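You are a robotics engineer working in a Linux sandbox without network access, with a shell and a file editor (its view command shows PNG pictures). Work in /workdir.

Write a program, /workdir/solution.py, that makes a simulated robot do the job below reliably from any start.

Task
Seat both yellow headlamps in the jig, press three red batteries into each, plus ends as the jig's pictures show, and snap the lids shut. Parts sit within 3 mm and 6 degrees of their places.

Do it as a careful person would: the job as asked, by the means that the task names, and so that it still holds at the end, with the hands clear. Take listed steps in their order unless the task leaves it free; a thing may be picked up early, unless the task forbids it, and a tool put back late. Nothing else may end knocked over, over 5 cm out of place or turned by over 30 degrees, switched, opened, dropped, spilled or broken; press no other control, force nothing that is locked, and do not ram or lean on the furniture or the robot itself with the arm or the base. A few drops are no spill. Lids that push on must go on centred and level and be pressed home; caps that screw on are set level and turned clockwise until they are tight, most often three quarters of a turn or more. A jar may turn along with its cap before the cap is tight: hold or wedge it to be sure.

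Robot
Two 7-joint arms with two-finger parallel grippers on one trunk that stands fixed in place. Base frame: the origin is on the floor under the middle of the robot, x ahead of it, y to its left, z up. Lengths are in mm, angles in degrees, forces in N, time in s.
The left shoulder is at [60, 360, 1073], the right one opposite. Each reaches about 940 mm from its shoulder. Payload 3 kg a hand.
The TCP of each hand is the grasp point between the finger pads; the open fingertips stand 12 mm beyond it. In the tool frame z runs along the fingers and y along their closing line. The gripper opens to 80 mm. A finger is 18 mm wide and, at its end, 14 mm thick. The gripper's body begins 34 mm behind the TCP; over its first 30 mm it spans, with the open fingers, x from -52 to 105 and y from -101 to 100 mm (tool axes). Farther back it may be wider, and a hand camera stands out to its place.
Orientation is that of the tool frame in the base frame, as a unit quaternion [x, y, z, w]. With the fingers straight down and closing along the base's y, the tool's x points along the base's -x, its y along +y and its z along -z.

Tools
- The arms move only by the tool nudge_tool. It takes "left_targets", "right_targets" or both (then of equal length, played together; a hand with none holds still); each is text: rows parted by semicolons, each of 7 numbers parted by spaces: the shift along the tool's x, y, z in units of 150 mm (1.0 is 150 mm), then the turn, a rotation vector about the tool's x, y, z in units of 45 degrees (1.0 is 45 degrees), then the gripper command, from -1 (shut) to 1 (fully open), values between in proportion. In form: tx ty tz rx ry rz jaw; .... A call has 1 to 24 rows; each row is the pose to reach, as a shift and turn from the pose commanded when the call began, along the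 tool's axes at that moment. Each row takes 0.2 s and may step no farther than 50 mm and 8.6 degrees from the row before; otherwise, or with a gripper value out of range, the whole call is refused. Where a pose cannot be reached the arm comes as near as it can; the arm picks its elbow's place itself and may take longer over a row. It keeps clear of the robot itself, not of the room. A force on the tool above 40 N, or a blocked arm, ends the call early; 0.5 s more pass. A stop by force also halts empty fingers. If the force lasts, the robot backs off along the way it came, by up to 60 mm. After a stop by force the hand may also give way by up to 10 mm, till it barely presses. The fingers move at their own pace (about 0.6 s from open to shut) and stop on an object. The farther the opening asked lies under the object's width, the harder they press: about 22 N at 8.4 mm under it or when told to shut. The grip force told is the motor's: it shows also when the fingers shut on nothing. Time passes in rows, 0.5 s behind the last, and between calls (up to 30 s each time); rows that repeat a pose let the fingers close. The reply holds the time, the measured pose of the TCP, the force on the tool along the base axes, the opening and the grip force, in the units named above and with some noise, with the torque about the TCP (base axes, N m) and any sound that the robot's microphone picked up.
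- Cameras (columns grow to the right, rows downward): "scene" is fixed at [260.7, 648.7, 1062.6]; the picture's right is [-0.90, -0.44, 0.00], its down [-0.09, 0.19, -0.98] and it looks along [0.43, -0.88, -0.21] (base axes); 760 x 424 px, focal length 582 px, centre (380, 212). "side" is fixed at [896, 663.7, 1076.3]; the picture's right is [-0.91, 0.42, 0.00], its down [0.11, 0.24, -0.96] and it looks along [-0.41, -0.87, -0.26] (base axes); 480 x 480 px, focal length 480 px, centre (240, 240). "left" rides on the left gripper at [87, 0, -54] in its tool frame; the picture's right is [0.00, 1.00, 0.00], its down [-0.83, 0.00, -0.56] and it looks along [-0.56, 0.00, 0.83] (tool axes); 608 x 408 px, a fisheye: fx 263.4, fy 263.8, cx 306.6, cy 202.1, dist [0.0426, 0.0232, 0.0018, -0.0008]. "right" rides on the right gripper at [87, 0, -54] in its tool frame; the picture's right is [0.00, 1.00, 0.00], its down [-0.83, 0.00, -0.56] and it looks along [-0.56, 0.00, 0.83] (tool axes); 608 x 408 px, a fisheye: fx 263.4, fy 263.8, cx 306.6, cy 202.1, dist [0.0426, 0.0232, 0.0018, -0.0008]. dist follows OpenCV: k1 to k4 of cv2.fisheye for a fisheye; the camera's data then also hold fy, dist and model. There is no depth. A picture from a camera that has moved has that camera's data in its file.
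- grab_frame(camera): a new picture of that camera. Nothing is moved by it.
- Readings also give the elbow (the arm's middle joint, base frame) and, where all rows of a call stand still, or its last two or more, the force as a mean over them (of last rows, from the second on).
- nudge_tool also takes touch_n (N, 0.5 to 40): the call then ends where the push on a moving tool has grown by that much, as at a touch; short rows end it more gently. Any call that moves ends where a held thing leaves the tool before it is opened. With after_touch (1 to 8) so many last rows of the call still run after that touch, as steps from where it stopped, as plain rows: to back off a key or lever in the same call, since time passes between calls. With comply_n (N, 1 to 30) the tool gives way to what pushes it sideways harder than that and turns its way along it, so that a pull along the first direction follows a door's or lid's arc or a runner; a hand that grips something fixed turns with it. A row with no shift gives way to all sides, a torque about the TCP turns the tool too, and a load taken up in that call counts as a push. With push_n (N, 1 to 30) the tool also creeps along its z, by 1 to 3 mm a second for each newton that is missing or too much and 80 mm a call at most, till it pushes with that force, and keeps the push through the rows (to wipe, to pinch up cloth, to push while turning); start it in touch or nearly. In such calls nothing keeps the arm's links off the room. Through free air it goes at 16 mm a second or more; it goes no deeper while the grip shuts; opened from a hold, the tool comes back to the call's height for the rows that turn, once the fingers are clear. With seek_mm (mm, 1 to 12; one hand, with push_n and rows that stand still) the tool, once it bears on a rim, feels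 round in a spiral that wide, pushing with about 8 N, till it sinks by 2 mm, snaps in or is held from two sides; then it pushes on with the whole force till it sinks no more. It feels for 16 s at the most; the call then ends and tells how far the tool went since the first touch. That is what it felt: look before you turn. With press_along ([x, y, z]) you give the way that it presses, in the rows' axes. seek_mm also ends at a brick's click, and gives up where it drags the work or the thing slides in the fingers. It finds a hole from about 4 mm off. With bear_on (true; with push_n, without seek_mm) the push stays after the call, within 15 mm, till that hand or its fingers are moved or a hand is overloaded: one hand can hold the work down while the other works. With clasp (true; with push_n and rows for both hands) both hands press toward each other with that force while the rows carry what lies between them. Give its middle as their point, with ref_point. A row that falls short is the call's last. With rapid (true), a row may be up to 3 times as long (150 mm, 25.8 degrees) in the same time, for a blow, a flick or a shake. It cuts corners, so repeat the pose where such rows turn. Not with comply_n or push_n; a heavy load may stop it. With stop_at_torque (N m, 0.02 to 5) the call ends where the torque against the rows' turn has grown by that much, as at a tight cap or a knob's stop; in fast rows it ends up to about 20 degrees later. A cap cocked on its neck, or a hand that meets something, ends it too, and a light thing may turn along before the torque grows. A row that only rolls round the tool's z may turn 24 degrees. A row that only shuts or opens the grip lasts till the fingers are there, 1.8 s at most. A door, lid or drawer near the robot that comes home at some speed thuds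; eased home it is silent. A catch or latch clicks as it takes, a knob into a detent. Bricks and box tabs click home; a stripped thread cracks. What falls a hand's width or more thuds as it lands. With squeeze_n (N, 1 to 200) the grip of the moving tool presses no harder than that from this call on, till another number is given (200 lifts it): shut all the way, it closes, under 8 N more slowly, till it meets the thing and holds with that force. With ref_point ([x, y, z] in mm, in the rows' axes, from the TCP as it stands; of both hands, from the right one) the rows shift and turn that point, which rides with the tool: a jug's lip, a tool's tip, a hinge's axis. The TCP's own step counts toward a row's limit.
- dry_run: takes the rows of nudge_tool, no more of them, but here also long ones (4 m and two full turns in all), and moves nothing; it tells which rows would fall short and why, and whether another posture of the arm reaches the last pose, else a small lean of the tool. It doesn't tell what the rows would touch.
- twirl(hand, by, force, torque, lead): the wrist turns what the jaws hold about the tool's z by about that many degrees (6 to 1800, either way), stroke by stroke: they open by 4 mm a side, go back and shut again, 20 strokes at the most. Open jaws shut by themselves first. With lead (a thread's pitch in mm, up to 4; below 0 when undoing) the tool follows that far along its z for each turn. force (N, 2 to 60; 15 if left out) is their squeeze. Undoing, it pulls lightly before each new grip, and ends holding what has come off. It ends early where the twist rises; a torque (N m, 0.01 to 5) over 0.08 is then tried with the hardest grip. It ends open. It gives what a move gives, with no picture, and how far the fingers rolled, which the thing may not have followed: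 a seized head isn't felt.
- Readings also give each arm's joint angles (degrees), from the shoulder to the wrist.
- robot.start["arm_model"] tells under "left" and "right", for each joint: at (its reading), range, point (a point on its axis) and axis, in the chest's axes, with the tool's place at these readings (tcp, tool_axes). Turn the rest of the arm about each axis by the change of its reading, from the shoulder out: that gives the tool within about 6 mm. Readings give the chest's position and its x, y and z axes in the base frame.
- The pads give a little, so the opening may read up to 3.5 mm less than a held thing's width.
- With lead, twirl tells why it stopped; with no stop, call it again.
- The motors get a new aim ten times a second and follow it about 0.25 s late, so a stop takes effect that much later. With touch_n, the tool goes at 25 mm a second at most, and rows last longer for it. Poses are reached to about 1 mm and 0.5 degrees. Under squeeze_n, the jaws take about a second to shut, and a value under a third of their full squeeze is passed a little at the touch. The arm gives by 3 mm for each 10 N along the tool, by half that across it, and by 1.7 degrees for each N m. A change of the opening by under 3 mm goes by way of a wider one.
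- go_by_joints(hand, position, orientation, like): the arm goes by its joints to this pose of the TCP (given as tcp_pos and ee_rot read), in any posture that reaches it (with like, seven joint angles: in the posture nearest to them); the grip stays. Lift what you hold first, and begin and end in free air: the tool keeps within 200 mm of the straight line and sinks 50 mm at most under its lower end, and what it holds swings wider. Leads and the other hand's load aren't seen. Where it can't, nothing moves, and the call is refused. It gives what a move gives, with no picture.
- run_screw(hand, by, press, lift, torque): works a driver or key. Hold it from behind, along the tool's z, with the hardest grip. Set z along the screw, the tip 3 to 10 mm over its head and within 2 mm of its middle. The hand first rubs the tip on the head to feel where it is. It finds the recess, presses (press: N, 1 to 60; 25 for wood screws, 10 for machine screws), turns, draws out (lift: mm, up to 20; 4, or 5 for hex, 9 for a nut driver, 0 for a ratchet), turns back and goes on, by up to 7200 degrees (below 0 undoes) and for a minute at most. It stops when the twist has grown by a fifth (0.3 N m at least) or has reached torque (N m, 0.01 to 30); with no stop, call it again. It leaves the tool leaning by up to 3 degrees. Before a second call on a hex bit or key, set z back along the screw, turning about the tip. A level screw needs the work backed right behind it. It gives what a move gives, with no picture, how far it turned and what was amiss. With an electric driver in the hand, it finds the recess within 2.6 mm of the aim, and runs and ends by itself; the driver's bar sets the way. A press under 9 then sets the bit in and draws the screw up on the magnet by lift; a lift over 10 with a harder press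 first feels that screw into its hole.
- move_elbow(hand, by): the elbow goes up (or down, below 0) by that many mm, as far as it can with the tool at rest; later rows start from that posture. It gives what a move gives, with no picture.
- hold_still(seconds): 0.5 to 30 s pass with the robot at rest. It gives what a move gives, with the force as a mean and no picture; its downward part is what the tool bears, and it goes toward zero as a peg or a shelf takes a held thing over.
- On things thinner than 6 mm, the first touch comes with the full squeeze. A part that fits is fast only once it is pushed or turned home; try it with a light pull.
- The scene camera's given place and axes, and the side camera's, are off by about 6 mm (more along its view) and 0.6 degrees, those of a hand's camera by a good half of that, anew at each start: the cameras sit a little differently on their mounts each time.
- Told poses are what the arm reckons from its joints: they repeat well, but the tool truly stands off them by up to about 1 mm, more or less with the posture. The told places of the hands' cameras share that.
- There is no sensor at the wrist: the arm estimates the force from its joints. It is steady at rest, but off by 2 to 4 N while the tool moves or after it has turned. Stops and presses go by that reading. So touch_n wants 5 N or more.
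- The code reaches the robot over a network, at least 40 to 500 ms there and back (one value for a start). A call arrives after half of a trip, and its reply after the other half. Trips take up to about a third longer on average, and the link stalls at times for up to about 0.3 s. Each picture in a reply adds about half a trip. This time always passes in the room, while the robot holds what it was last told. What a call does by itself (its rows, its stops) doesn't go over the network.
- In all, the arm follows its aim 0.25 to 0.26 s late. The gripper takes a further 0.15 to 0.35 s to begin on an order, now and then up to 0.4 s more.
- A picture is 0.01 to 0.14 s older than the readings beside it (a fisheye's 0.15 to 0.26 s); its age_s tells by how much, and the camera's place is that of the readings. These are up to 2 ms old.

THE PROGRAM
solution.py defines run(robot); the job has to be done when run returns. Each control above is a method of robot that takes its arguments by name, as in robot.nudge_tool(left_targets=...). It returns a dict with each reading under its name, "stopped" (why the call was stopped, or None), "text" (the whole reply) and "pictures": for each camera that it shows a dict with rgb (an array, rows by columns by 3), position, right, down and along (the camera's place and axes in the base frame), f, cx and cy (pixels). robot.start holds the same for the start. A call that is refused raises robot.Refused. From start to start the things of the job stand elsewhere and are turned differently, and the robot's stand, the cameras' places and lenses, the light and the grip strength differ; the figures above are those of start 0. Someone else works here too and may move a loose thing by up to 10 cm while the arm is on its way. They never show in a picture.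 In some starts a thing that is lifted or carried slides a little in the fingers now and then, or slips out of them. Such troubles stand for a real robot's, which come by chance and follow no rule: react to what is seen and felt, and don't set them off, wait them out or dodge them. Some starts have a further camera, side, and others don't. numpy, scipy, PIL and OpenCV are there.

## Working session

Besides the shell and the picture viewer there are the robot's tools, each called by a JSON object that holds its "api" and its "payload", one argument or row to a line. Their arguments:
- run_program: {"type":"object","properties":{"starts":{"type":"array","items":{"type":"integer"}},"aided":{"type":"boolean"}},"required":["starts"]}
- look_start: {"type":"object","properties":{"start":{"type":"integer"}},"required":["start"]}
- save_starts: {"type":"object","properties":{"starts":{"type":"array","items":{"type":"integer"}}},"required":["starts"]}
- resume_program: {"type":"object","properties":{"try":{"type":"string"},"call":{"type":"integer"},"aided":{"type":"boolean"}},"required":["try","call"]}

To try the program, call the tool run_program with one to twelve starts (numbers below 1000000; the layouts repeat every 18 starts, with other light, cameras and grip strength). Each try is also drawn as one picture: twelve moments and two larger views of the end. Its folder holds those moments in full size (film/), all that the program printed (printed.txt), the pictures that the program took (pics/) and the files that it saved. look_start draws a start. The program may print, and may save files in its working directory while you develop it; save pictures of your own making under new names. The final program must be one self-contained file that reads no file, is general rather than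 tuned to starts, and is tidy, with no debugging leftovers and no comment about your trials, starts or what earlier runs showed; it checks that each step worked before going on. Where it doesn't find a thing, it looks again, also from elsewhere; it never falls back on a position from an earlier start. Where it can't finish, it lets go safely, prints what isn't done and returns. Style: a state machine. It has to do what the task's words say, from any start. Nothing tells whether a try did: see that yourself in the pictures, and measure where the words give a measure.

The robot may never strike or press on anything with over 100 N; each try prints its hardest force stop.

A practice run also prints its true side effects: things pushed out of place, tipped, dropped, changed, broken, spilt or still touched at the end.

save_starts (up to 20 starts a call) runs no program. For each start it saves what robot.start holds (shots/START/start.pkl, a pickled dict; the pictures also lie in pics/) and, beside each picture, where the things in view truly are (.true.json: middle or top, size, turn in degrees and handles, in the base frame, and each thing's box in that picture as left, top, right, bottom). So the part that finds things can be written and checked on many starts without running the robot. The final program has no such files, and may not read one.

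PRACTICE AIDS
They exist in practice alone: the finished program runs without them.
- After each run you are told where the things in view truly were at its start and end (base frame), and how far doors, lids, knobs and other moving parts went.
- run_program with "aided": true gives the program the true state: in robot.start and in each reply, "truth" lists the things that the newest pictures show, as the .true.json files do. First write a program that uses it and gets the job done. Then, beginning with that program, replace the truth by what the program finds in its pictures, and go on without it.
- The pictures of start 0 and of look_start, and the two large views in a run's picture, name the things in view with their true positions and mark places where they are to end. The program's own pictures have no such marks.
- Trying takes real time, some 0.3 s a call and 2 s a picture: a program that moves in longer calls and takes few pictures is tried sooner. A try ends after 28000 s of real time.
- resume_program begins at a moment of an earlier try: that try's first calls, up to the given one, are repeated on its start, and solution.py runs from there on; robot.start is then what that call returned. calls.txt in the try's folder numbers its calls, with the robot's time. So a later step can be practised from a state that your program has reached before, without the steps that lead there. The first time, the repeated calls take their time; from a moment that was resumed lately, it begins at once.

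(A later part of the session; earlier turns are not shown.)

```bash
cd /workdir; python3 -c "
import pickle,json,glob,cv2,numpy as np
for cam in ('left','right','scene'):
  for b in range(2):
    ims=[]
    for i in range(9*b,9*b+9):
        s=pickle.load(open(f'shots/{i}/start.pkl','rb'))['pictures']
        im=cv2.resize(s[cam]['rgb'][:,:,::-1].copy(),(608,408)); cv2.putText(im,str(i),(5,30),0,1,(0,255,0),2); ims.append(im)
        if cam!='scene': print(i,cam,s[cam]['rgb'].shape,s[cam]['f'],s[cam]['cx'],s[cam]['cy'],s[cam]['dist'],list(s))
    cv2.imwrite(f'tmp/m_{cam}{b}.png',np.vstack([np.hstack(ims[k*3:k*3+3]) for k in range(3)]))
s=pickle.load(open(f'shots/0/start.pkl','rb'))['pictures']
cv2.imwrite('tmp/a.png',cv2.resize(s['scene']['rgb'][110:410,20:480,::-1],None,fx=3.5,fy=3.5,interpolation=cv2.INTER_CUBIC))
"
```

```text
0 left (408, 608, 3) 263.4 306.6 202.1 [ 0.0426  0.0232  0.0018 -0.0008] ['scene', 'right', 'left', 'side']
1 left (408, 608, 3) 263.4 306.6 202.1 [ 0.0426  0.0232  0.0018 -0.0008] ['scene', 'right', 'left', 'side']
2 left (408, 608, 3) 263.4 306.6 202.1 [ 0.0426  0.0232  0.0018 -0.0008] ['scene', 'right', 'left', 'side']
3 left (408, 608, 3) 263.4 306.6 202.1 [ 0.0426  0.0232  0.0018 -0.0008] ['scene', 'right', 'left', 'side']
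4 left (408, 608, 3) 263.4 306.6 202.1 [ 0.0426  0.0232  0.0018 -0.0008] ['scene', 'right', 'left', 'side']
5 left (408, 608, 3) 263.4 306.6 202.1 [ 0.0426  0.0232  0.0018 -0.0008] ['scene', 'right', 'left', 'side']
6 left (408, 608, 3) 263.4 306.6 202.1 [ 0.0426  0.0232  0.0018 -0.0008] ['scene', 'right', 'left', 'side']
7 left (408, 608, 3) 263.4 306.6 202.1 [ 0.0426  0.0232  0.0018 -0.0008] ['scene', 'right', 'left', 'side']
8 left (408, 608, 3) 263.4 306.6 202.1 [ 0.0426  0.0232  0.0018 -0.0008] ['scene', 'right', 'left', 'side']
9 left (408, 608, 3) 263.4 306.6 202.1 [ 0.0426  0.0232  0.0018 -0.0008] ['scene', 'right', 'left', 'side']
10 left (408, 608, 3) 263.4 306.6 202.1 [ 0.0426  0.0232  0.0018 -0.0008] ['scene', 'right', 'left', 'side']
11 left (408, 608, 3) 263.4 306.6 202.1 [ 0.0426  0.0232  0.0018 -0.0008] ['scene', 'right', 'left', 'side']
12 left (408, 608, 3) 263.4 306.6 202.1 [ 0.0426  0.0232  0.0018 -0.0008] ['scene', 'right', 'left', 'side']
13 left (408, 608, 3) 263.4 306.6 202.1 [ 0.0426  0.0232  0.0018 -0.0008] ['scene', 'right', 'left', 'side']
14 left (408, 608, 3) 263.4 306.6 202.1 [ 0.0426  0.0232  0.0018 -0.0008] ['scene', 'right', 'left', 'side']
15 left (408, 608, 3) 263.4 306.6 202.1 [ 0.0426  0.0232  0.0018 -0.0008] ['scene', 'right', 'left', 'side']
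16 left (408, 608, 3) 263.4 306.6 202.1 [ 0.0426  0.0232  0.0018 -0.0008] ['scene', 'right', 'left', 'side']
17 left (408, 608, 3) 263.4 306.6 202.1 [ 0.0426  0.0232  0.0018 -0.0008] ['scene', 'right', 'left', 'side']
0 right (408, 608, 3) 263.4 306.6 202.1 [ 0.0426  0.0232  0.0018 -0.0008] ['scene', 'right', 'left', 'side']
1 right (408, 608, 3) 263.4 306.6 202.1 [ 0.0426  0.0232  0.0018 -0.0008] ['scene', 'right', 'left', 'side']
2 right (408, 608, 3) 263.4 306.6 202.1 [ 0.0426  0.0232  0.0018 -0.0008] ['scene', 'right', 'left', 'side']
3 right (408, 608, 3) 263.4 306.6 202.1 [ 0.0426  0.0232  0.0018 -0.0008] ['scene', 'right', 'left', 'side']
4 right (408, 608, 3) 263.4 306.6 202.1 [ 0.0426  0.0232  0.0018 -0.0008] ['scene', 'right', 'left', 'side']
5 right (408, 608, 3) 263.4 306.6 202.1 [ 0.0426  0.0232  0.0018 -0.0008] ['scene', 'right', 'left', 'side']
6 right (408, 608, 3) 263.4 306.6 202.1 [ 0.0426  0.0232  0.0018 -0.0008] ['scene', 'right', 'left', 'side']
7 right (408, 608, 3) 263.4 306.6 202.1 [ 0.0426  0.0232  0.0018 -0.0008] ['scene', 'right', 'left', 'side']
8 right (408, 608, 3) 263.4 306.6 202.1 [ 0.0426  0.0232  0.0018 -0.0008] ['scene', 'right', 'left', 'side']
9 right (408, 608, 3) 263.4 306.6 202.1 [ 0.0426  0.0232  0.0018 -0.0008] ['scene', 'right', 'left', 'side']
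10 right (408, 608, 3) 263.4 306.6 202.1 [ 0.0426  0.0232  0.0018 -0.0008] ['scene', 'right', 'left', 'side']
11 right (408, 608, 3) 263.4 306.6 202.1 [ 0.0426  0.0232  0.0018 -0.0008] ['scene', 'right', 'left', 'side']
12 right (408, 608, 3) 263.4 306.6 202.1 [ 0.0426  0.0232  0.0018 -0.0008] ['scene', 'right', 'left', 'side']
13 right (408, 608, 3) 263.4 306.6 202.1 [ 0.0426  0.0232  0.0018 -0.0008] ['scene', 'right', 'left', 'side']
14 right (408, 608, 3) 263.4 306.6 202.1 [ 0.0426  0.0232  0.0018 -0.0008] ['scene', 'right', 'left', 'side']
15 right (408, 608, 3) 263.4 306.6 202.1 [ 0.0426  0.0232  0.0018 -0.0008] ['scene', 'right', 'left', 'side']
16 right (408, 608, 3) 263.4 306.6 202.1 [ 0.0426  0.0232  0.0018 -0.0008] ['scene', 'right', 'left', 'side']
17 right (408, 608, 3) 263.4 306.6 202.1 [ 0.0426  0.0232  0.0018 -0.0008] ['scene', 'right', 'left', 'side']
```

View /workdir/tmp/a.png

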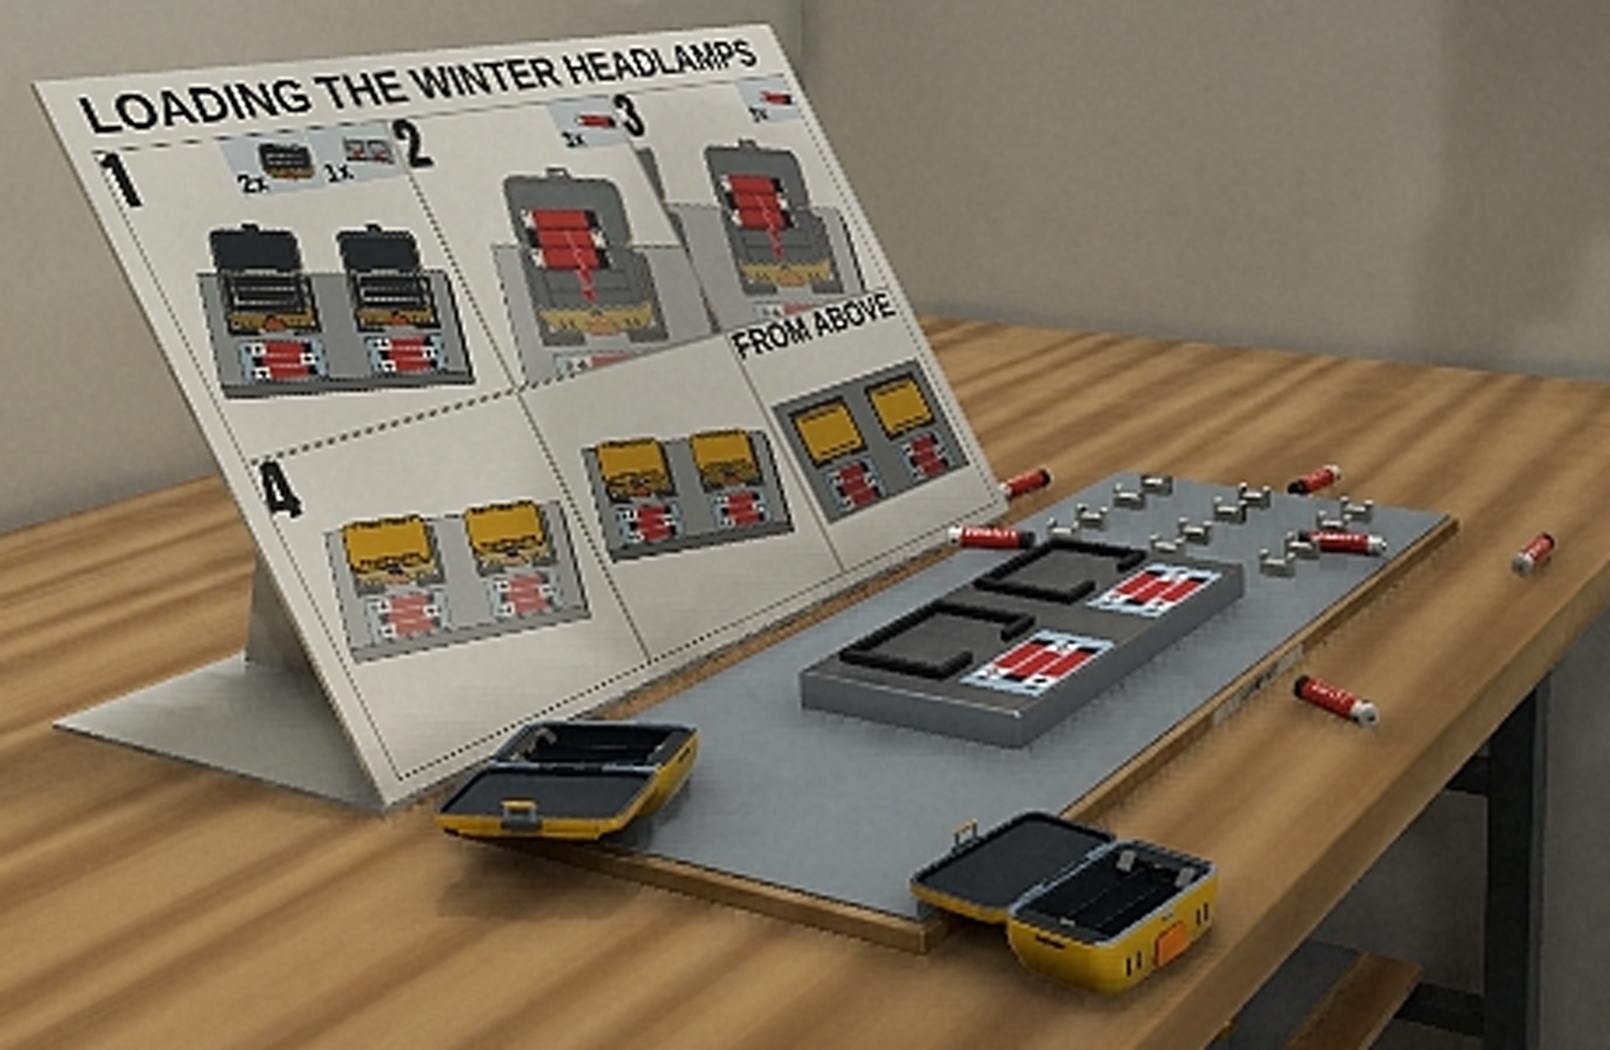

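View /workdir/tmp/m_left0.png

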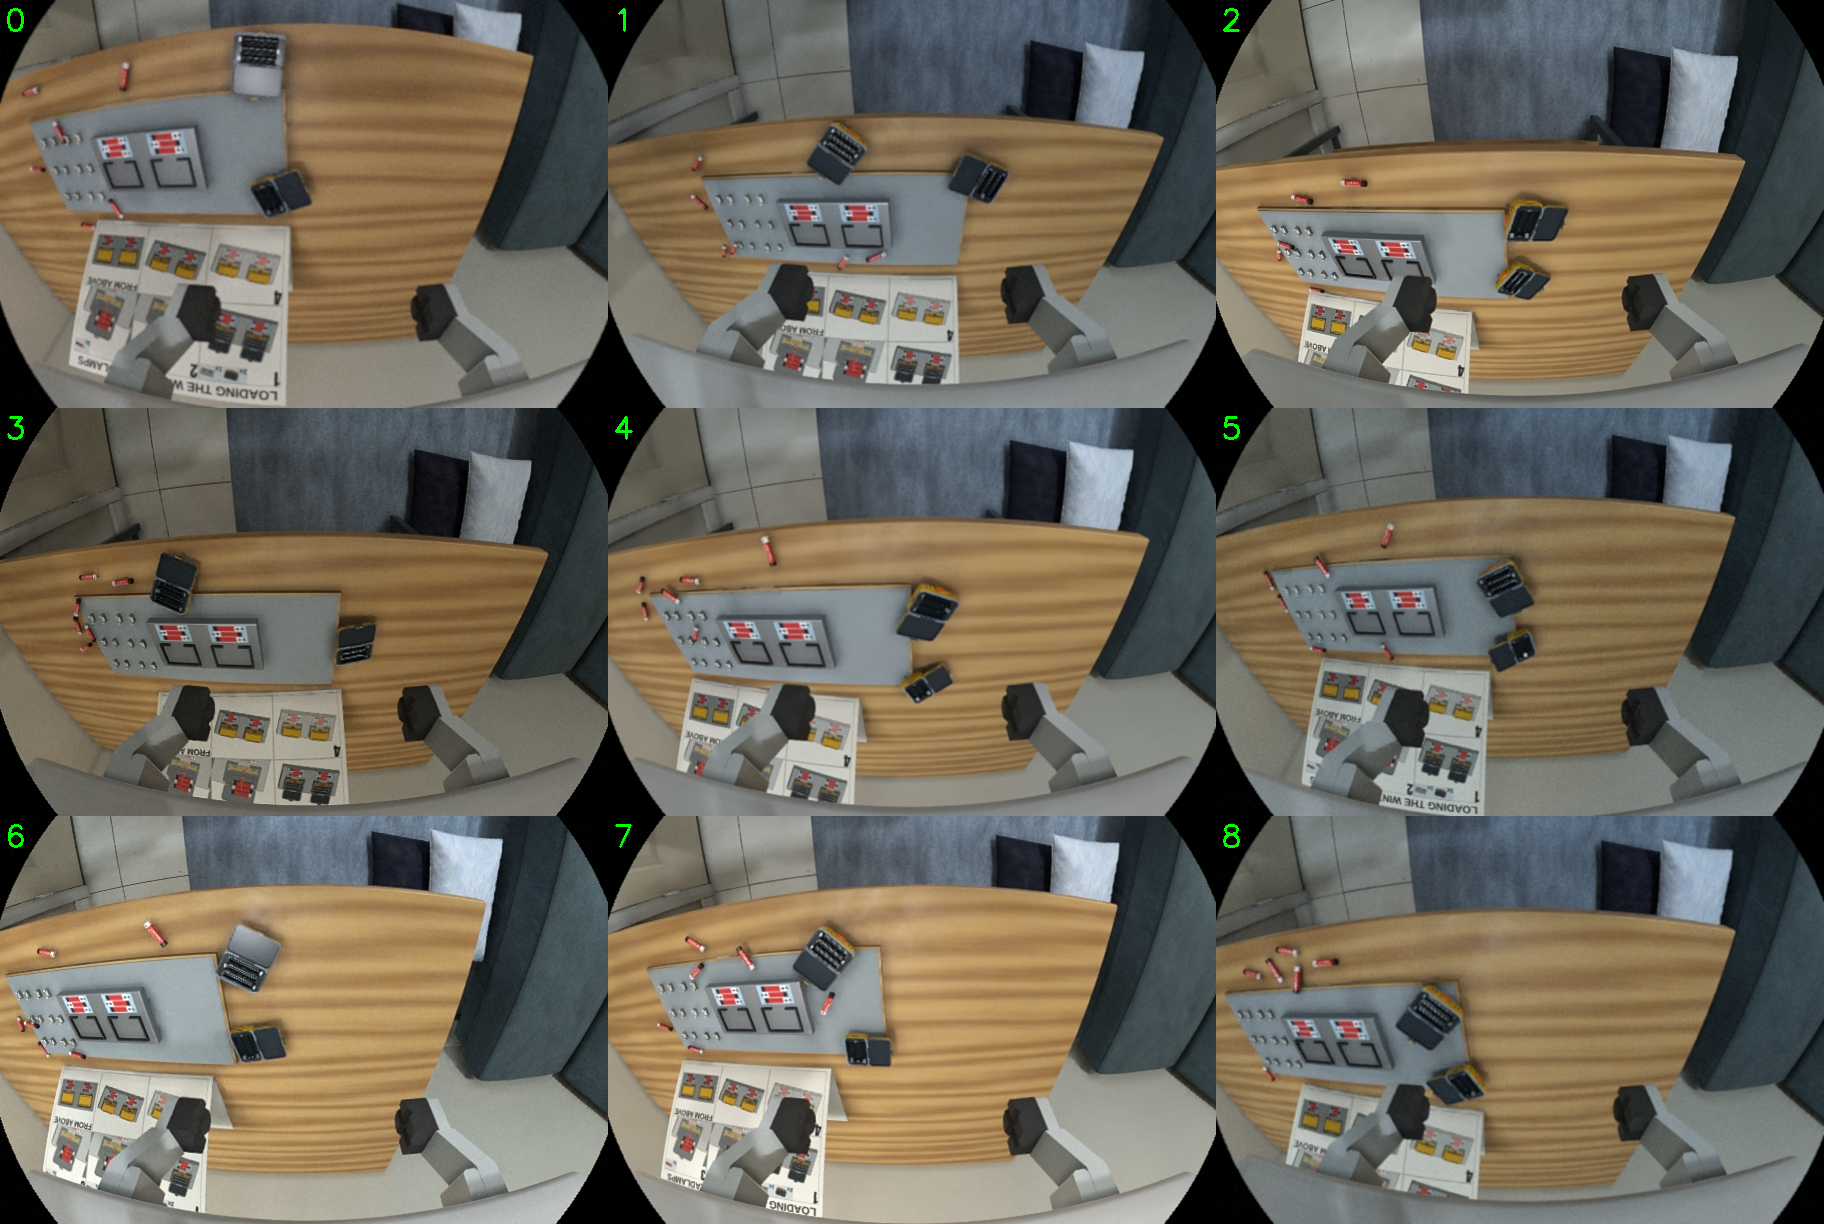

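View /workdir/tmp/m_right1.png

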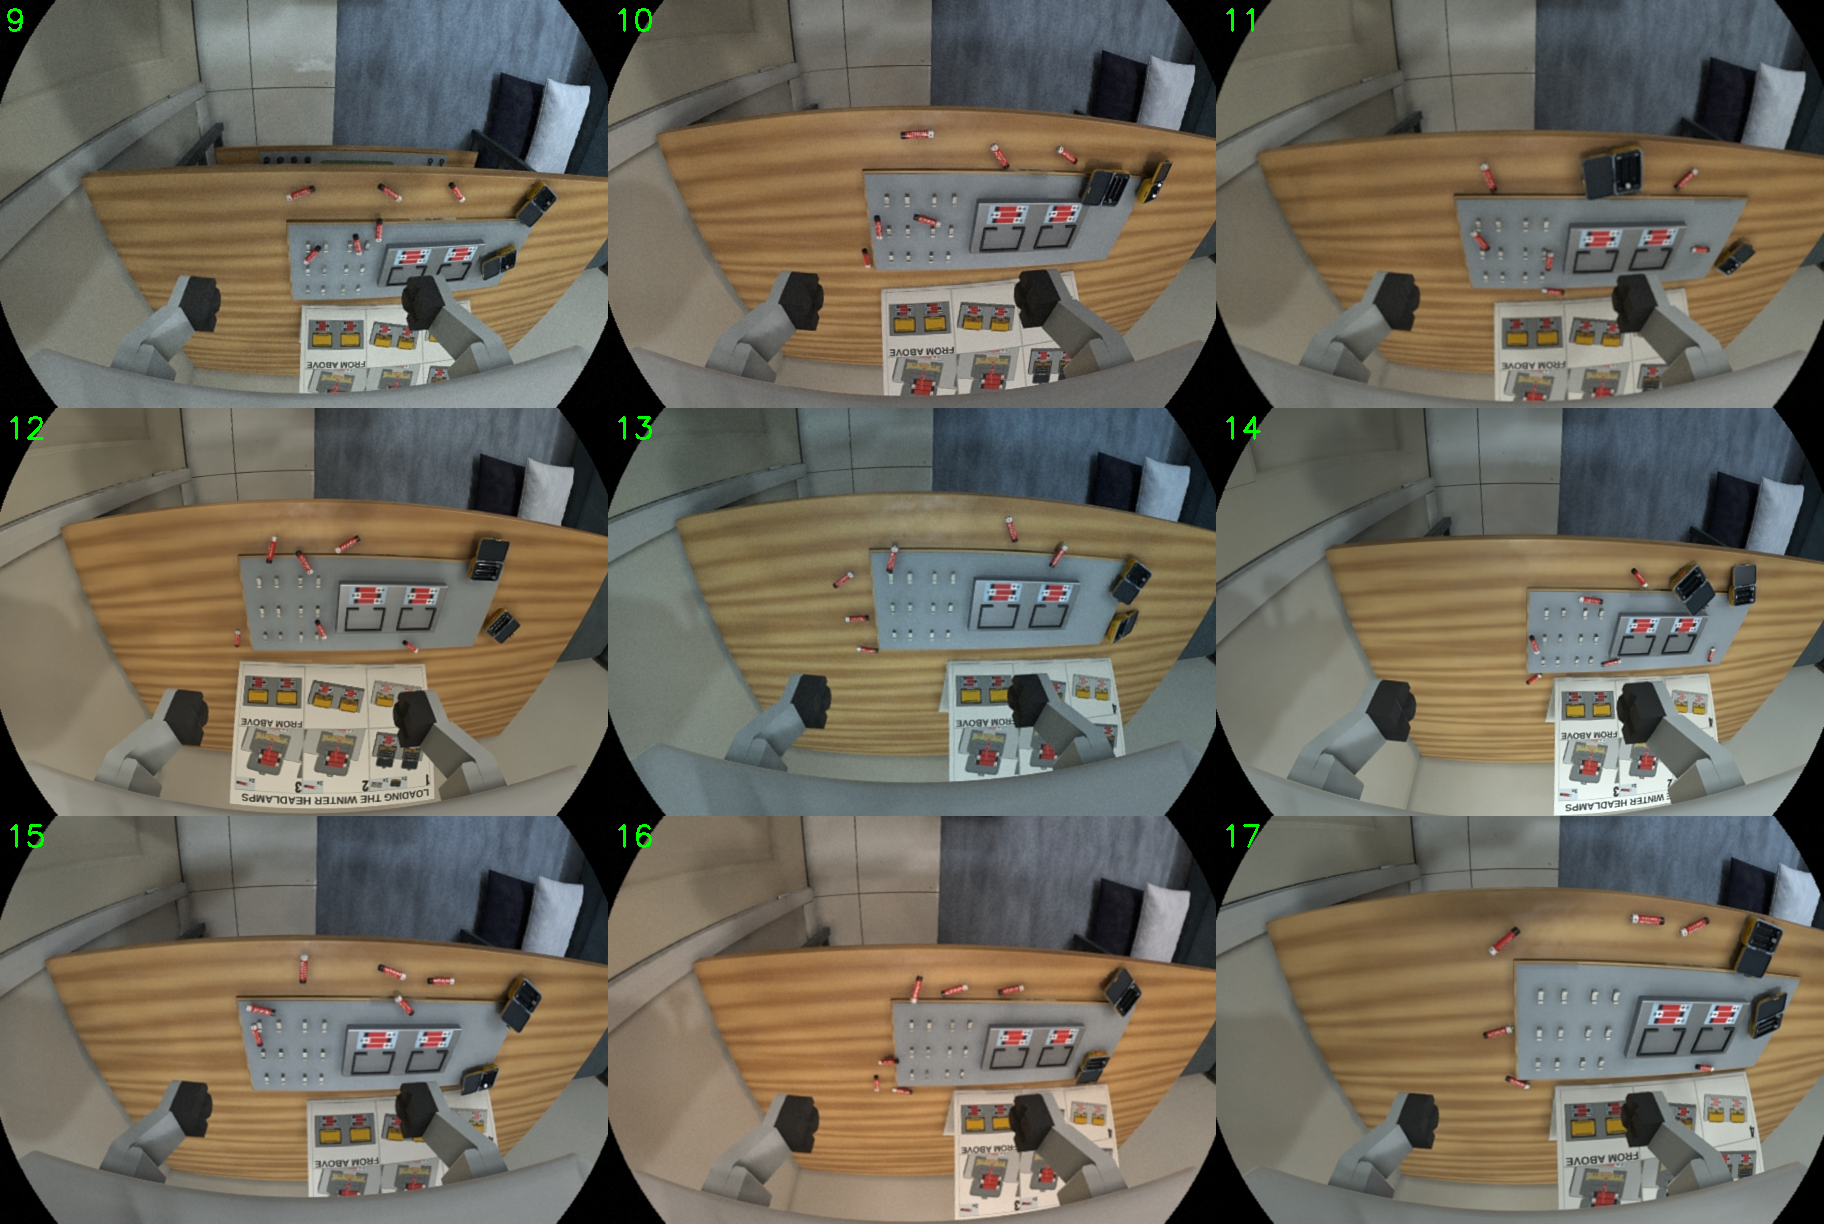

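View /workdir/tmp/m_scene1.png

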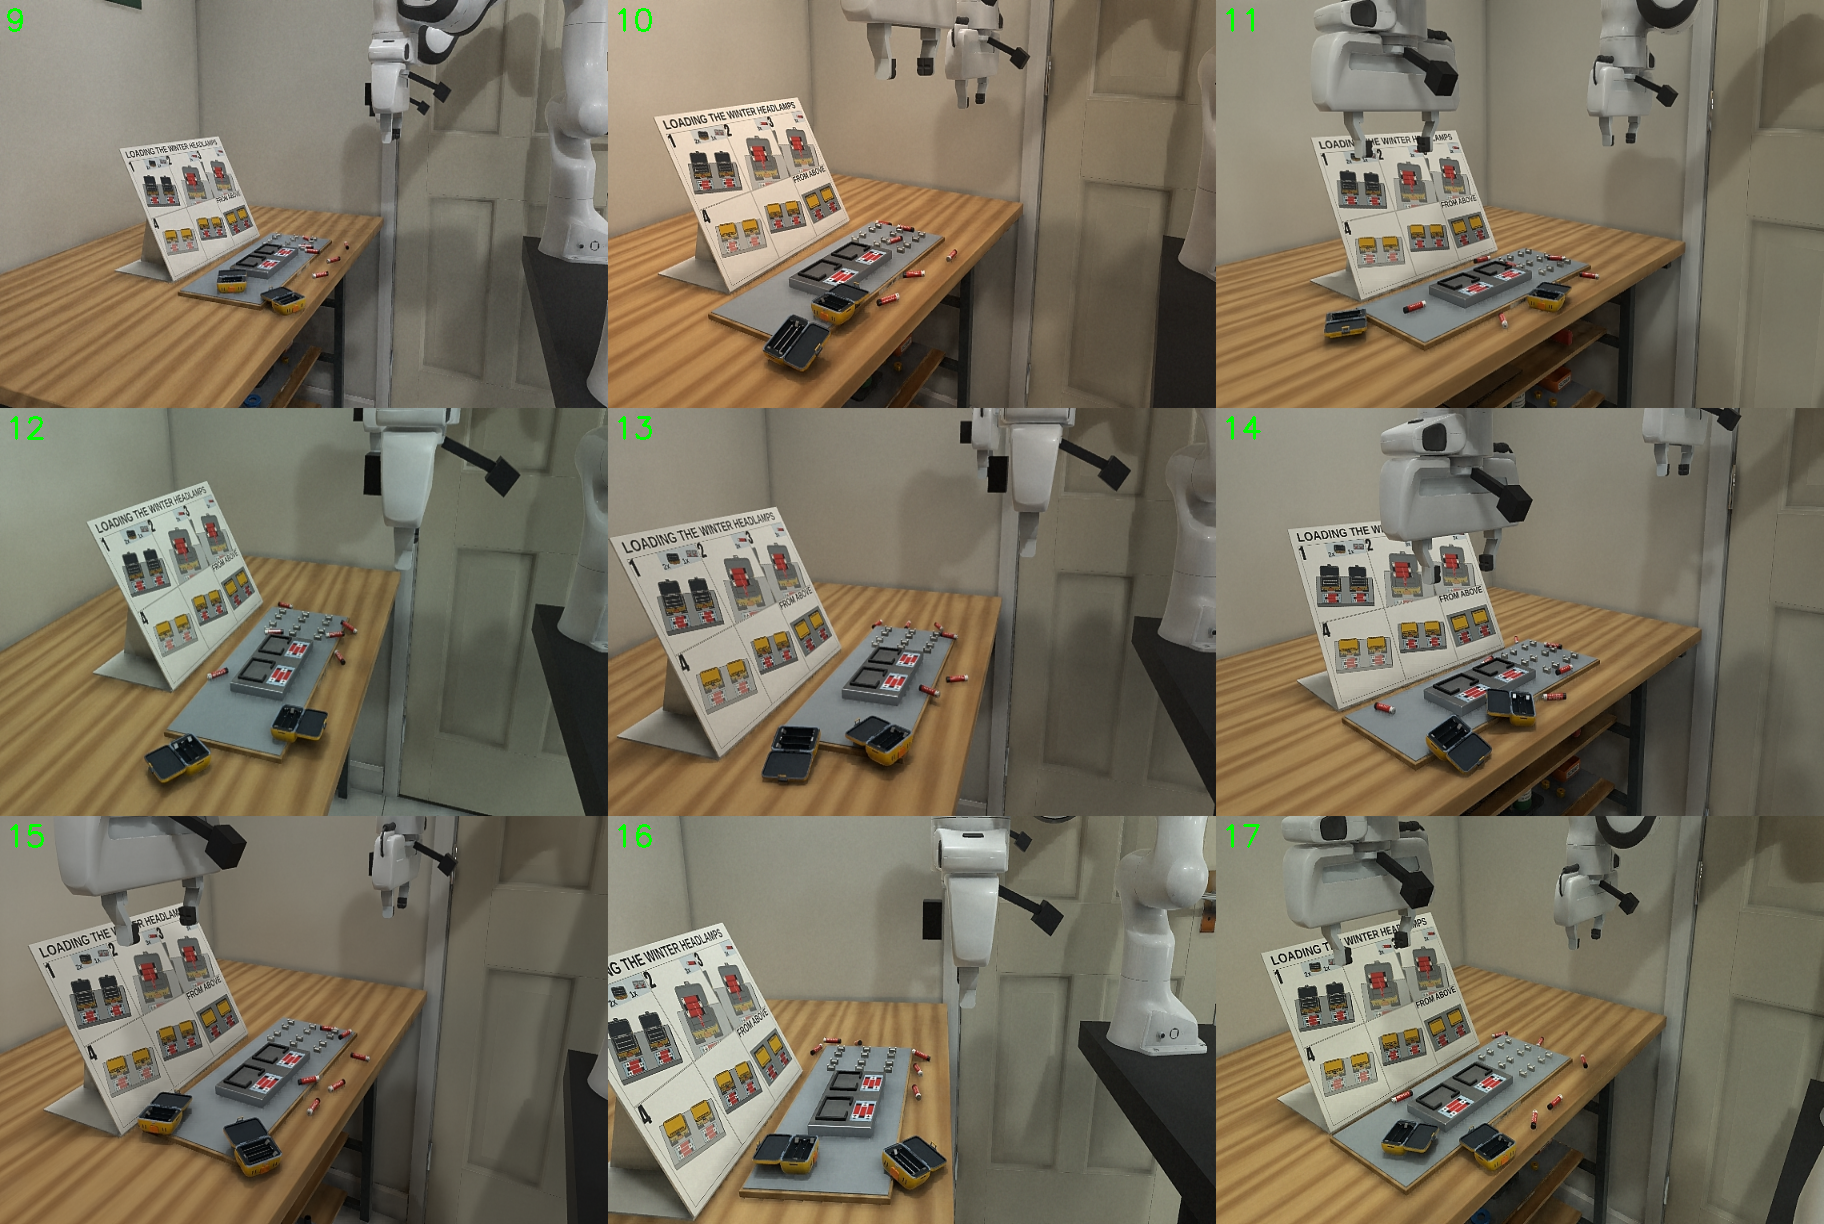

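```bash
cd /workdir; cat > devlib.py <<'EOF'
import numpy as np, pickle, os, math
from scipy.spatial.transform import Rotation as Rot

def Rz(deg): return Rot.from_euler('z',deg,degrees=True).as_matrix()
def Rax(ax,deg):
    ax=np.array(ax,float); return Rot.from_rotvec(ax/np.linalg.norm(ax)*math.radians(deg)).as_matrix()
DOWN=np.diag([-1.,1,-1])
def down(yaw): return Rz(yaw)@DOWN

class Arm:
    def __init__(s,robot,name,verbose=True):
        s.robot=robot; s.name=name; s.verbose=verbose
        s.take(robot.start); s.cp=s.p.copy(); s.cR=s.R.copy(); s.jaw=s.w
    def take(s,r):
        n=s.name; s.r=r
        if n+'_tcp_pos' not in r: return
        s.p=np.array(r[n+'_tcp_pos'],float); s.R=Rot.from_quat(r[n+'_ee_rot']).as_matrix()
        s.f=np.array(r[n+'_ft_force'],float); s.w=r[n+'_gripper_width']; s.tq=np.array(r[n+'_torque'],float)
        s.q=np.array(r[n+'_joint angles'],float)
    def rows(s,poses):
        out=[]
        for p,R,j in poses:
            t=s.cR.T@(p-s.cp)/150; rv=Rot.from_matrix(s.cR.T@R).as_rotvec(degrees=True)/45
            out.append(' '.join('%.5f'%v for v in [*t,*rv,np.clip(j/40-1,-1,1)]))
        return '; '.join(out)
    def play(s,poses,**kw):
        r=s.robot.nudge_tool(**{s.name+'_targets':s.rows(poses)},**kw)
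        s.take(r); s.cp,s.cR,s.jaw=np.array(poses[-1][0],float),poses[-1][1],poses[-1][2]
        if r['stopped'] or kw.get('push_n') or kw.get('comply_n'): s.cp,s.cR=s.p.copy(),s.R.copy()
        if s.verbose:
            extra=[l for l in r['text'].split('\n') if not any(l.startswith(k) for k in('left_','right_','chest','t:'))]
            print(f"t={r['t']:.1f} {s.name} p={s.p} err={np.round(s.p-poses[-1][0],1)} f={s.f} tq={s.tq} w={s.w} g={r[s.name+'_grip_force']} stop={r['stopped']} {extra}")
        return r
    def move(s,p=None,R=None,jaw=None,step=40,turn=8,hold=0,**kw):
        p=s.cp.copy() if p is None else np.array(p,float); R=s.cR if R is None else R; jaw=s.jaw if jaw is None else jaw
        p0,R0=s.cp.copy(),s.cR.copy()
        rv=Rot.from_matrix(R0.T@R).as_rotvec(degrees=True)
        n=max(1,int(math.ceil(max(np.linalg.norm(p-p0)/step,np.linalg.norm(rv)/turn))))
        poses=[(p0+(p-p0)*k/n,R0@Rot.from_rotvec(rv*k/n,degrees=True).as_matrix(),jaw) for k in range(1,n+1)]
        poses+=[poses[-1]]*hold
        for i in range(0,len(poses),20):
            r=s.play(poses[i:i+20],**kw)
            if r['stopped']: break
        return r
    def by(s,d,**kw): return s.move(s.cp+np.array(d,float),**kw)
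    def snap(s,tag,cam=None):
        cam=cam or s.name
        r=s.robot.grab_frame(camera=cam)
        d=dict(r['pictures'][cam]); d['tcp']=s.p; d['R']=s.R; d['w']=s.w; d['truth']=r.get('truth')
        pickle.dump(d,open(tag+'.pkl','wb')); return r
def things(r,name):
    t=r['truth']
    if isinstance(t,dict): t=t['things']
    return [x for x in t if x['name']==name]
EOF
cat > solution.py <<'EOF'
import sys,os
sys.path.insert(0,'/workdir')
from devlib import *
def run(robot):
    print(os.getcwd(), os.listdir('.'))
    print(robot.start['truth'])
    print([a for a in dir(robot) if not a.startswith('_')])
    L=Arm(robot,'left'); R=Arm(robot,'right')
    r=L.move([600,119,860],down(0),hold=2); print(r['text']); print(r.keys(), r['pictures'].keys())
    r=L.snap('a1'); print(r['text']); print(r.keys())
    L.move([655,119,800],down(0),hold=2); L.snap('a2')
    L.move([600,119,790],down(0),hold=2); L.snap('a3')
    L.move([568,119,790],down(-8),hold=2); L.snap('a4')
    L.move([568,119,790],down(82),hold=2); L.snap('a5')
    L.move([568,140,790],down(82),hold=2); L.snap('a6')
    L.move([568,100,790],down(-98),hold=2); L.snap('a7')
    L.move([568,119,860],down(0),hold=2)
    L.move([730,-30,830],down(0),hold=2); L.snap('a8')
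    L.move([720,-35,800],down(0),hold=2); L.snap('a9')
    L.move([760,-80,850],down(0),hold=2); L.snap('a10')
    L.move([600,-92,790],down(0),hold=2); L.snap('a11')
    L.move([720,-260,800],down(0),hold=2); L.snap('a12')
    L.move([720,-260,800],down(0),jaw=0,hold=4); L.snap('a13'); L.snap('a14','scene'); L.snap('a15','side')
EOF
```

```text
(no output)
```

{"api": "run_program", "payload": {
  "starts": [0],
  "aided": true
}}

```text
start 0: the program ran to its end; ended at 40 s after 30 calls; force stops 0; side effects: none; picture: runs/002_start0/film.png
truly, at the start (base frame, mm): winter headlamp middle [568.0, 119.0, 750.0], turned 82.0 degrees; lithium battery middle [723.0, -392.0, 745.0], turned -98.0 degrees; lithium battery middle [568.0, -316.0, 745.0], turned 91.0 degrees; lithium battery middle [814.0, -192.0, 756.0], turned 16.0 degrees; winter headlamp middle [783.0, 120.0, 761.0], turned -159.0 degrees; lithium battery middle [581.0, -92.0, 745.0], turned 155.0 degrees; lithium battery middle [871.0, -311.0, 745.0], turned 83.0 degrees; lithium battery middle [650.0, -260.0, 756.0], turned -170.0 degrees; winter headlamp lid middle [608.0, 113.0, 757.0], turned to 180.0 degrees (shut 0.0, open 180.0); winter headlamp lid middle [768.0, 158.0, 768.0], turned to 180.0 degrees (shut 0.0, open 180.0); battery contact spring middle [576.0, 95.0, 757.0], slid to -0.0 (shut 0.0, open 3.0); headlamp button middle [546.0, 122.0, 749.0], slid to -0.0 (shut 0.0, open 2.0); lamp jig middle [718.0, -80.0, 762.0], turned -90.0 degrees; lamp kit board middle [725.0, -100.0, 751.0], turned -90.0 degrees
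truly, at the end (base frame, mm): winter headlamp middle [568.0, 119.0, 750.0], turned 82.0 degrees; lithium battery middle [723.0, -392.0, 745.0], turned -98.0 degrees; lithium battery middle [568.0, -316.0, 745.0], turned 91.0 degrees; lithium battery middle [814.0, -192.0, 756.0], turned 16.0 degrees; winter headlamp middle [783.0, 120.0, 761.0], turned -159.0 degrees; lithium battery middle [581.0, -92.0, 745.0], turned 155.0 degrees; lithium battery middle [871.0, -311.0, 745.0], turned 83.0 degrees; lithium battery middle [650.0, -260.0, 756.0], turned -170.0 degrees; lamp kit board middle [725.0, -100.0, 751.0], turned -90.0 degrees; lamp jig middle [718.0, -80.0, 762.0], turned -90.0 degrees; battery contact spring middle [576.0, 95.0, 757.0], slid to -0.0 (shut 0.0, open 3.0); winter headlamp lid middle [608.0, 113.0, 757.0], turned to 180.0 degrees (shut 0.0, open 180.0); headlamp button middle [791.0, 100.0, 760.0], slid to -0.0 (shut 0.0, open 2.0); headlamp leaflet middle [952.0, -63.0, 873.0], turned -91.0 degrees; headlamp button middle [546.0, 122.0, 749.0], slid to -0.0 (shut 0.0, open 2.0); battery contact spring middle [809.0, 117.0, 768.0], slid to -0.0 (shut 0.0, open 3.0)
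truly, parts that move: winter headlamp lid turns from 0 (shut) to 180 (open) degrees: 180 at the start, 180 to 180 on the way, 180 at the end; winter headlamp lid turns from 0 (shut) to 180 (open) degrees: 180 at the start, 180 to 180 on the way, 180 at the end; battery contact spring slides from 0 (shut) to 3 (open) mm: -0 at the start, -0 to -0 on the way, -0 at the end; headlamp button slides from 0 (shut) to 2 (open) mm: -0 at the start, -0 to -0 on the way, -0 at the end; winter headlamp lid turns from 0 (shut) to 180 (open) degrees: 180 at the start, 180 to 180 on the way, 180 at the end
8.3 119.  789.8] err=[ 0.3  0.  -0.2] f=[ 0.9 -0.8  0. ] tq=[ 0.27 -0.06  0.18] w=80.0 g=0.0 stop=None ["left joints allow a turn about the tool's z of: [270.0, -140.0]"]
t=11.9 left p=[568.1 118.9 789.9] err=[ 0.1 -0.1 -0.1] f=[ 1.7  0.7 -0.7] tq=[-0.11 -0.18  0.14] w=80.0 g=0.1 stop=None ["left joints allow a turn about the tool's z of: [360.0, -50.0]"]
t=13.6 left p=[568.1 139.8 790. ] err=[ 0.1 -0.2  0. ] f=[ 2.   0.  -1.3] tq=[-0.04  0.02  0.38] w=80.0 g=0.1 stop=None ["left joints allow a turn about the tool's z of: [350.0, -50.0]"]
t=18.8 left p=[567.7 104.8 789.8] err=[-0.3 -0.4 -0.2] f=[-2.  -0.6  0.1] tq=[ 0.41 -0.35 -0.06] w=80.0 g=0.0 stop=None ["left joints allow a turn about the tool's z of: [200.0, -200.0]"]
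t=20.5 left p=[568.2  99.7 790. ] err=[ 0.2 -0.3  0. ] f=[-1.2 -1.8  0.9] tq=[ 0.57 -0.04  0.12] w=80.0 g=0.0 stop=None ["left joints allow a turn about the tool's z of: [180.0, -230.0]"]
t=24.6 left p=[567.8 119.1 860.2] err=[-0.2  0.1  0.2] f=[-0.1 -0.4 -0.7] tq=[ 0.14 -0.1   0.03] w=80.0 g=0.1 stop=None ["left joints allow a turn about the tool's z of: [270.0, -130.0]"]
t=26.9 left p=[729.9 -30.2 829.9] err=[-0.1 -0.2 -0.1] f=[ 0.4 -0.5 -0.2] tq=[ 0.31 -0.08  0.01] w=80.0 g=0.1 stop=None ["left joints allow a turn about the tool's z of: [250.0, -90.0]"]
t=28.6 left p=[720.1 -35.2 799.8] err=[ 0.1 -0.2 -0.2] f=[ 0.5  0.  -0.6] tq=[0.05 0.02 0.03] w=80.0 g=0.1 stop=None ["left joints allow a turn about the tool's z of: [260.0, -90.0]"]
t=30.4 left p=[746.3 -64.3 832.8] err=[-13.7  15.7 -17.2] f=[ 0.5 -0.4 -0.4] tq=[ 0.12  0.1  -0.02] w=80.0 g=0.0 stop=None ['left hand out of reach, approached as far as the arm can: row 2 (row 2: the arm is stretched; short by 27.0 mm and 0.0 degrees)', "left joints allow a turn about the tool's z of: [240.0, -90.0]"]
t=33.4 left p=[585.9 -76.2 772.5] err=[-14.1  15.8 -17.5] f=[ 0.3 -0.5 -0.2] tq=[0.29 0.05 0.02] w=80.0 g=0.3 stop=None ["left joints allow a turn about the tool's z of: [280.0, -100.0]"]
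t=35.6 left p=[ 657.1 -175.9  779.2] err=[-62.9  84.1 -20.8] f=[0.  0.  1.3] tq=[ 0.02  0.01 -0.01] w=80.0 g=0.0 stop=None ['left hand out of reach, approached as far as the arm can: row 4 (row 4: the arm is stretched; short by 15.0 mm and 0.0 degrees)', "left joints allow a turn about the tool's z of: [250.0, -80.0]"]
t=38.5 left p=[ 657.3 -175.8  779.5] err=[-62.7  84.2 -20.5] f=[0.8 0.  0.4] tq=[ 0.08 -0.02  0.1 ] w=0.0 g=17.5 stop=None ["left joints allow a turn about the tool's z of: [250.0, -80.0]"]
```

```bash
cd /workdir; ls -R runs | head -80; head -c 5000 runs/002_start0/printed.txt; cat runs/002_start0/calls.txt | head -12 | cut -c1-200
```

```text
runs:
002_start0

runs/002_start0:
a1.pkl
a10.pkl
a11.pkl
a12.pkl
a13.pkl
a14.pkl
a15.pkl
a2.pkl
a3.pkl
a4.pkl
a5.pkl
a6.pkl
a7.pkl
a8.pkl
a9.pkl
calls.txt
film
film.png
pics
printed.txt
solution.py

runs/002_start0/film:
00_0s.png
01_6s.png
02_6s.png
03_12s.png
04_19s.png
05_25s.png
06_25s.png
07_30s.png
08_36s.png
09_39s.png
10_39s.png
11_40s.png

runs/002_start0/pics:
000_left.json
000_left.png
000_right.json
000_right.png
000_scene.json
000_scene.png
000_side.json
000_side.png
002_left.json
002_left.png
004_left.json
004_left.png
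007_left.json
007_left.png
009_left.json
009_left.png
012_left.json
012_left.png
014_left.json
014_left.png
018_left.json
018_left.png
022_left.json
022_left.png
024_left.json
024_left.png
027_left.json
027_left.png
029_left.json
029_left.png
032_left.json
032_left.png
034_left.json
034_left.png
035_scene.json
035_scene.png
036_side.json
036_side.png
/workdir/runs/002_start0 ['.link', 'solution.py', 'printed.txt', 'pics']
[{'name': 'winter headlamp', 'centre': [568.0, 119.0, 750.0], 'size': [66.0, 42.0, 21.0], 'yaw': 82.0, 'tilt': 0, 'foot_top_z': [740.0, 761.0]}, {'name': 'lithium battery', 'centre': [723.0, -392.0, 745.0], 'size': [44.0, 10.0, 10.0], 'yaw': -98.0, 'tilt': 0, 'foot_top_z': [740.0, 750.0]}, {'name': 'lithium battery', 'centre': [568.0, -316.0, 745.0], 'size': [44.0, 10.0, 10.0], 'yaw': 91.0, 'tilt': 0, 'foot_top_z': [740.0, 750.0]}, {'name': 'lithium battery', 'centre': [814.0, -192.0, 756.0], 'size': [44.0, 10.0, 10.0], 'yaw': 16.0, 'tilt': 0, 'foot_top_z': [751.0, 761.0]}, {'name': 'winter headlamp', 'centre': [783.0, 120.0, 761.0], 'size': [66.0, 42.0, 21.0], 'yaw': -159.0, 'tilt': 0, 'foot_top_z': [751.0, 772.0]}, {'name': 'lithium battery', 'centre': [581.0, -92.0, 745.0], 'size': [44.0, 10.0, 10.0], 'yaw': 155.0, 'tilt': 0, 'foot_top_z': [740.0, 750.0]}, {'name': 'lithium battery', 'centre': [871.0, -311.0, 745.0], 'size': [44.0, 10.0, 10.0], 'yaw': 83.0, 'tilt': 41, 'foot_top_z': [738.0, 752.0]}, {'name': 'lithium battery', 'centre': [650.0, -260.0, 756.0], 'size': [44.0, 10.0, 10.0], 'yaw': -170.0, 'tilt': 0, 'foot_top_z': [751.0, 761.0]}, {'name': 'winter headlamp lid', 'centre': [608.0, 113.0, 757.0], 'handles': [[631.0, 110.0, 759.0]], 'moves': 'turns', 'axis': [0.14, 0.99, 0.0], 'pivot': [588.0, 116.0, 761.0], 'now': 180.0, 'shut_open': [0.0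, 180.0]}, {'name': 'winter headlamp lid', 'centre': [768.0, 158.0, 768.0], 'handles': [[760.0, 179.0, 770.0]], 'moves': 'turns', 'axis': [-0.93, -0.36, 0.0], 'pivot': [776.0, 139.0, 772.0], 'now': 180.0, 'shut_open': [0.0, 180.0]}, {'name': 'battery contact spring', 'centre': [576.0, 95.0, 757.0], 'moves': 'slides', 'axis': [-0.14, -0.99, 0.0], 'now': -0.0, 'shut_open': [0.0, 3.0]}, {'name': 'headlamp button', 'centre': [546.0, 122.0, 749.0], 'moves': 'slides', 'axis': [0.99, -0.14, 0.0], 'now': -0.0, 'shut_open': [0.0, 2.0]}, {'name': 'lamp jig', 'centre': [718.0, -80.0, 762.0], 'size': [200.0, 105.0, 22.0], 'yaw': -90.0, 'tilt': 0, 'foot_top_z': [751.0, 772.0]}, {'name': 'lamp kit board', 'centre': [725.0, -100.0, 751.0], 'size': [500.0, 210.0, 22.0], 'yaw': -90.0, 'tilt': 0, 'foot_top_z': [740.0, 762.0]}]
['Refused', 'start']
t=2.3 left p=[600.3 118.4 860.1] err=[ 0.3 -0.6  0.1] f=[0.9 0.2 0.2] tq=[-0.05  0.06  0.07] w=80.0 g=0.0 stop=None ["left joints allow a turn about the tool's z of: [270.0, -130.0]"]
t: 2.3
left_tcp_pos: [600.3, 118.4, 860.1]
left_ee_rot: [0.001, 1.0, 0.0, 0.0]
left_ft_force: [0.9, 0.2, 0.2]
left_mean force: [0.97, -0.18, -0.08]
left_torque: [-0.05, 0.06, 0.07]
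left_gripper_width: 80.0
left_grip_force: 0.0
left_joint angles: [17.3, 25.0, 6.8, 118.3, -4.8, 36.9, 27.3]
left_elbow: [256.0, 289.0, 1325.1]
right_tcp_pos: [509.9, -323.6, 1099.7]
right_ee_rot: [0.0, 1.0, 0.0, 0.0]
right_ft_force: [-0.3, 0.6, 0.3]
right_mean force: [-0.25, 0.31, 0.49]
right_torque: [-0.05, -0.09, 0.02]
right_gripper_width: 80.0
right_grip_force: 0.0
right_joint angles: [0.0, -17.9, 4.3, 133.6, 1.5, 64.2, 3.4]
right_elbow: [41.0, -354.2, 1399.1]
left joints allow a turn about the tool's z of: [270.0, -130.0]
chest position: [0.2, -0.1, 1073.0]
chest axes: [[1.0, 0.0, 0.0], [0.0, 1.0, 0.0], [0.0, 0.0, 1.0]]
dict_keys(['stopped', 'text', 't', 'left_tcp_pos', 'left_ee_rot', 'left_ft_force', 'left_mean force', 'left_torque', 'left_gripper_width', 'left_grip_force', 'left_joint angles', 'left_elbow', 'right_tcp_pos', 'right_ee_rot', 'right_ft_force', 'right_mean force', 'right_torque', 'right_gripper_width', 'right_grip_force', 'right_joint angles', 'right_elbow', "left joints allow a turn about the tool's z of", 'chest position', 'chest axes', 'truth', 'pictures']) dict_keys([])
taken
dict_keys(['stopped', 'text', 'taken', 'truth', 'pictures'])
t=4.4 left p=[655.1 119.  800. ] err=[0.1 0.  0. ] f=[ 0.2 -0.4 -0.4] tq=[ 0.24 -0.29  0.  ] w=80.0 g=0.0 stop=None ["left joints allow a turn about the tool's z of: [260.0, -130.0]"]
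t=6.3 left p=[599.6 118.8 790. ] err=[-0.4 -0.2  0. ] f=[1.1 0.6 0.1] tq=[ 0.11 -0.02  0.05] w=80.0 g=0.0 stop=None ["left joints allow a turn about the tool's z of: [270.0, -130.0]"]
t=8.0 left p=[568.3 119.  789.8] err=[ 0.3  0.  -0.2] f=[ 0.9 -0.8  0. ] tq=[ 0.27 -0.06  0.18] w=80.0 g=0.0 stop=None ["left joints allow a turn about the tool's z of: [270.0, -140.0]"]
t=11.9 left p=[568.1 118.9 789.9] err=[ 0.1 -0.1 -0.1] f=[ 1.7  0.7 -0.7] tq=[-0.11 -0.18  0.14] w=80.0 g=0.1 stop=None ["left joints allow a turn about the tool's z of: [360.0, -50.0]"]
t=13.6 left p=[568.1 139.8 790. ] err=[ 0.1 -0.2  0. ] f=[ 2.   0.  -1.3] tq=[-0.04  0.02  0.38] w=80.0 g=0.1 stop=None ["left joints allow a turn about the tool's z of: [350.0, -50.0]"]
t=18.8 left p=[567.7 104.8 789.8] err=[-0.3 -0.4 -0.2] f=[-2.  -0.6  0.1] tq=[ 0.41 -0.35 -0.06] w=80.0 g=0.0 stop=None ["left joints allow a turn about the tool's z of: [200.0, -200.0]"]
t=20.5 left p=[568.2  99.7 790. ] err=[ 0.2 -0.3  0.1 2.3 s nudge_tool
2 2.5 s grab_frame
3 4.4 s nudge_tool
4 4.6 s grab_frame
5 6.3 s nudge_tool
6 6.5 s grab_frame
7 8.0 s nudge_tool
8 8.2 s grab_frame
9 11.9 s nudge_tool
10 12.2 s grab_frame
11 13.6 s nudge_tool
12 13.9 s grab_frame
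```

```bash
cd /workdir; cat > mont.py <<'EOF'
import sys,pickle,cv2,numpy as np
def load(f):
    if f.endswith('.pkl'): return pickle.load(open(f,'rb'))['rgb'][:,:,::-1].copy()
    return cv2.imread(f)
def mont(files,cols=2,scale=1.5,crop=None,out='tmp/m.png',gamma=1.0):
    ims=[]
    for f in files:
        im=load(f) if isinstance(f,str) else f
        if crop: im=im[crop[1]:crop[3],crop[0]:crop[2]]
        if gamma!=1: im=(255*(im/255.)**gamma).astype(np.uint8)
        im=cv2.resize(im,None,fx=scale,fy=scale,interpolation=cv2.INTER_CUBIC)
        if isinstance(f,str): cv2.putText(im,f.split('/')[-1],(5,20),0,0.6,(0,255,0),2)
        ims.append(im)
    h=max(i.shape[0] for i in ims); w=max(i.shape[1] for i in ims)
    ims=[cv2.copyMakeBorder(i,0,h-i.shape[0],0,w-i.shape[1],0) for i in ims]
    while len(ims)%cols: ims.append(np.zeros_like(ims[0]))
    cv2.imwrite(out,np.vstack([np.hstack(ims[k:k+cols]) for k in range(0,len(ims),cols)]))
if __name__=='__main__':
    import argparse
    a=argparse.ArgumentParser(); a.add_argument('f',nargs='+'); a.add_argument('-c',type=int,default=2); a.add_argument('-s',type=float,default=1.5); a.add_argument('-x',type=int,nargs=4); a.add_argument('-o',default='/workdir/tmp/m.png'); a.add_argument('-g',type=float,default=1)
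    a=a.parse_args(); mont(a.f,a.c,a.s,a.x,a.o,a.g)
EOF
cd runs/002_start0; python3 ../../mont.py a2.pkl a3.pkl a4.pkl a5.pkl a6.pkl a7.pkl -c 3 -s 2 -x 150 50 460 380 -g 0.7;  python3 ../../mont.py a8.pkl a9.pkl a11.pkl a13.pkl -o /workdir/tmp/m2.png
```

```text
(no output)
```

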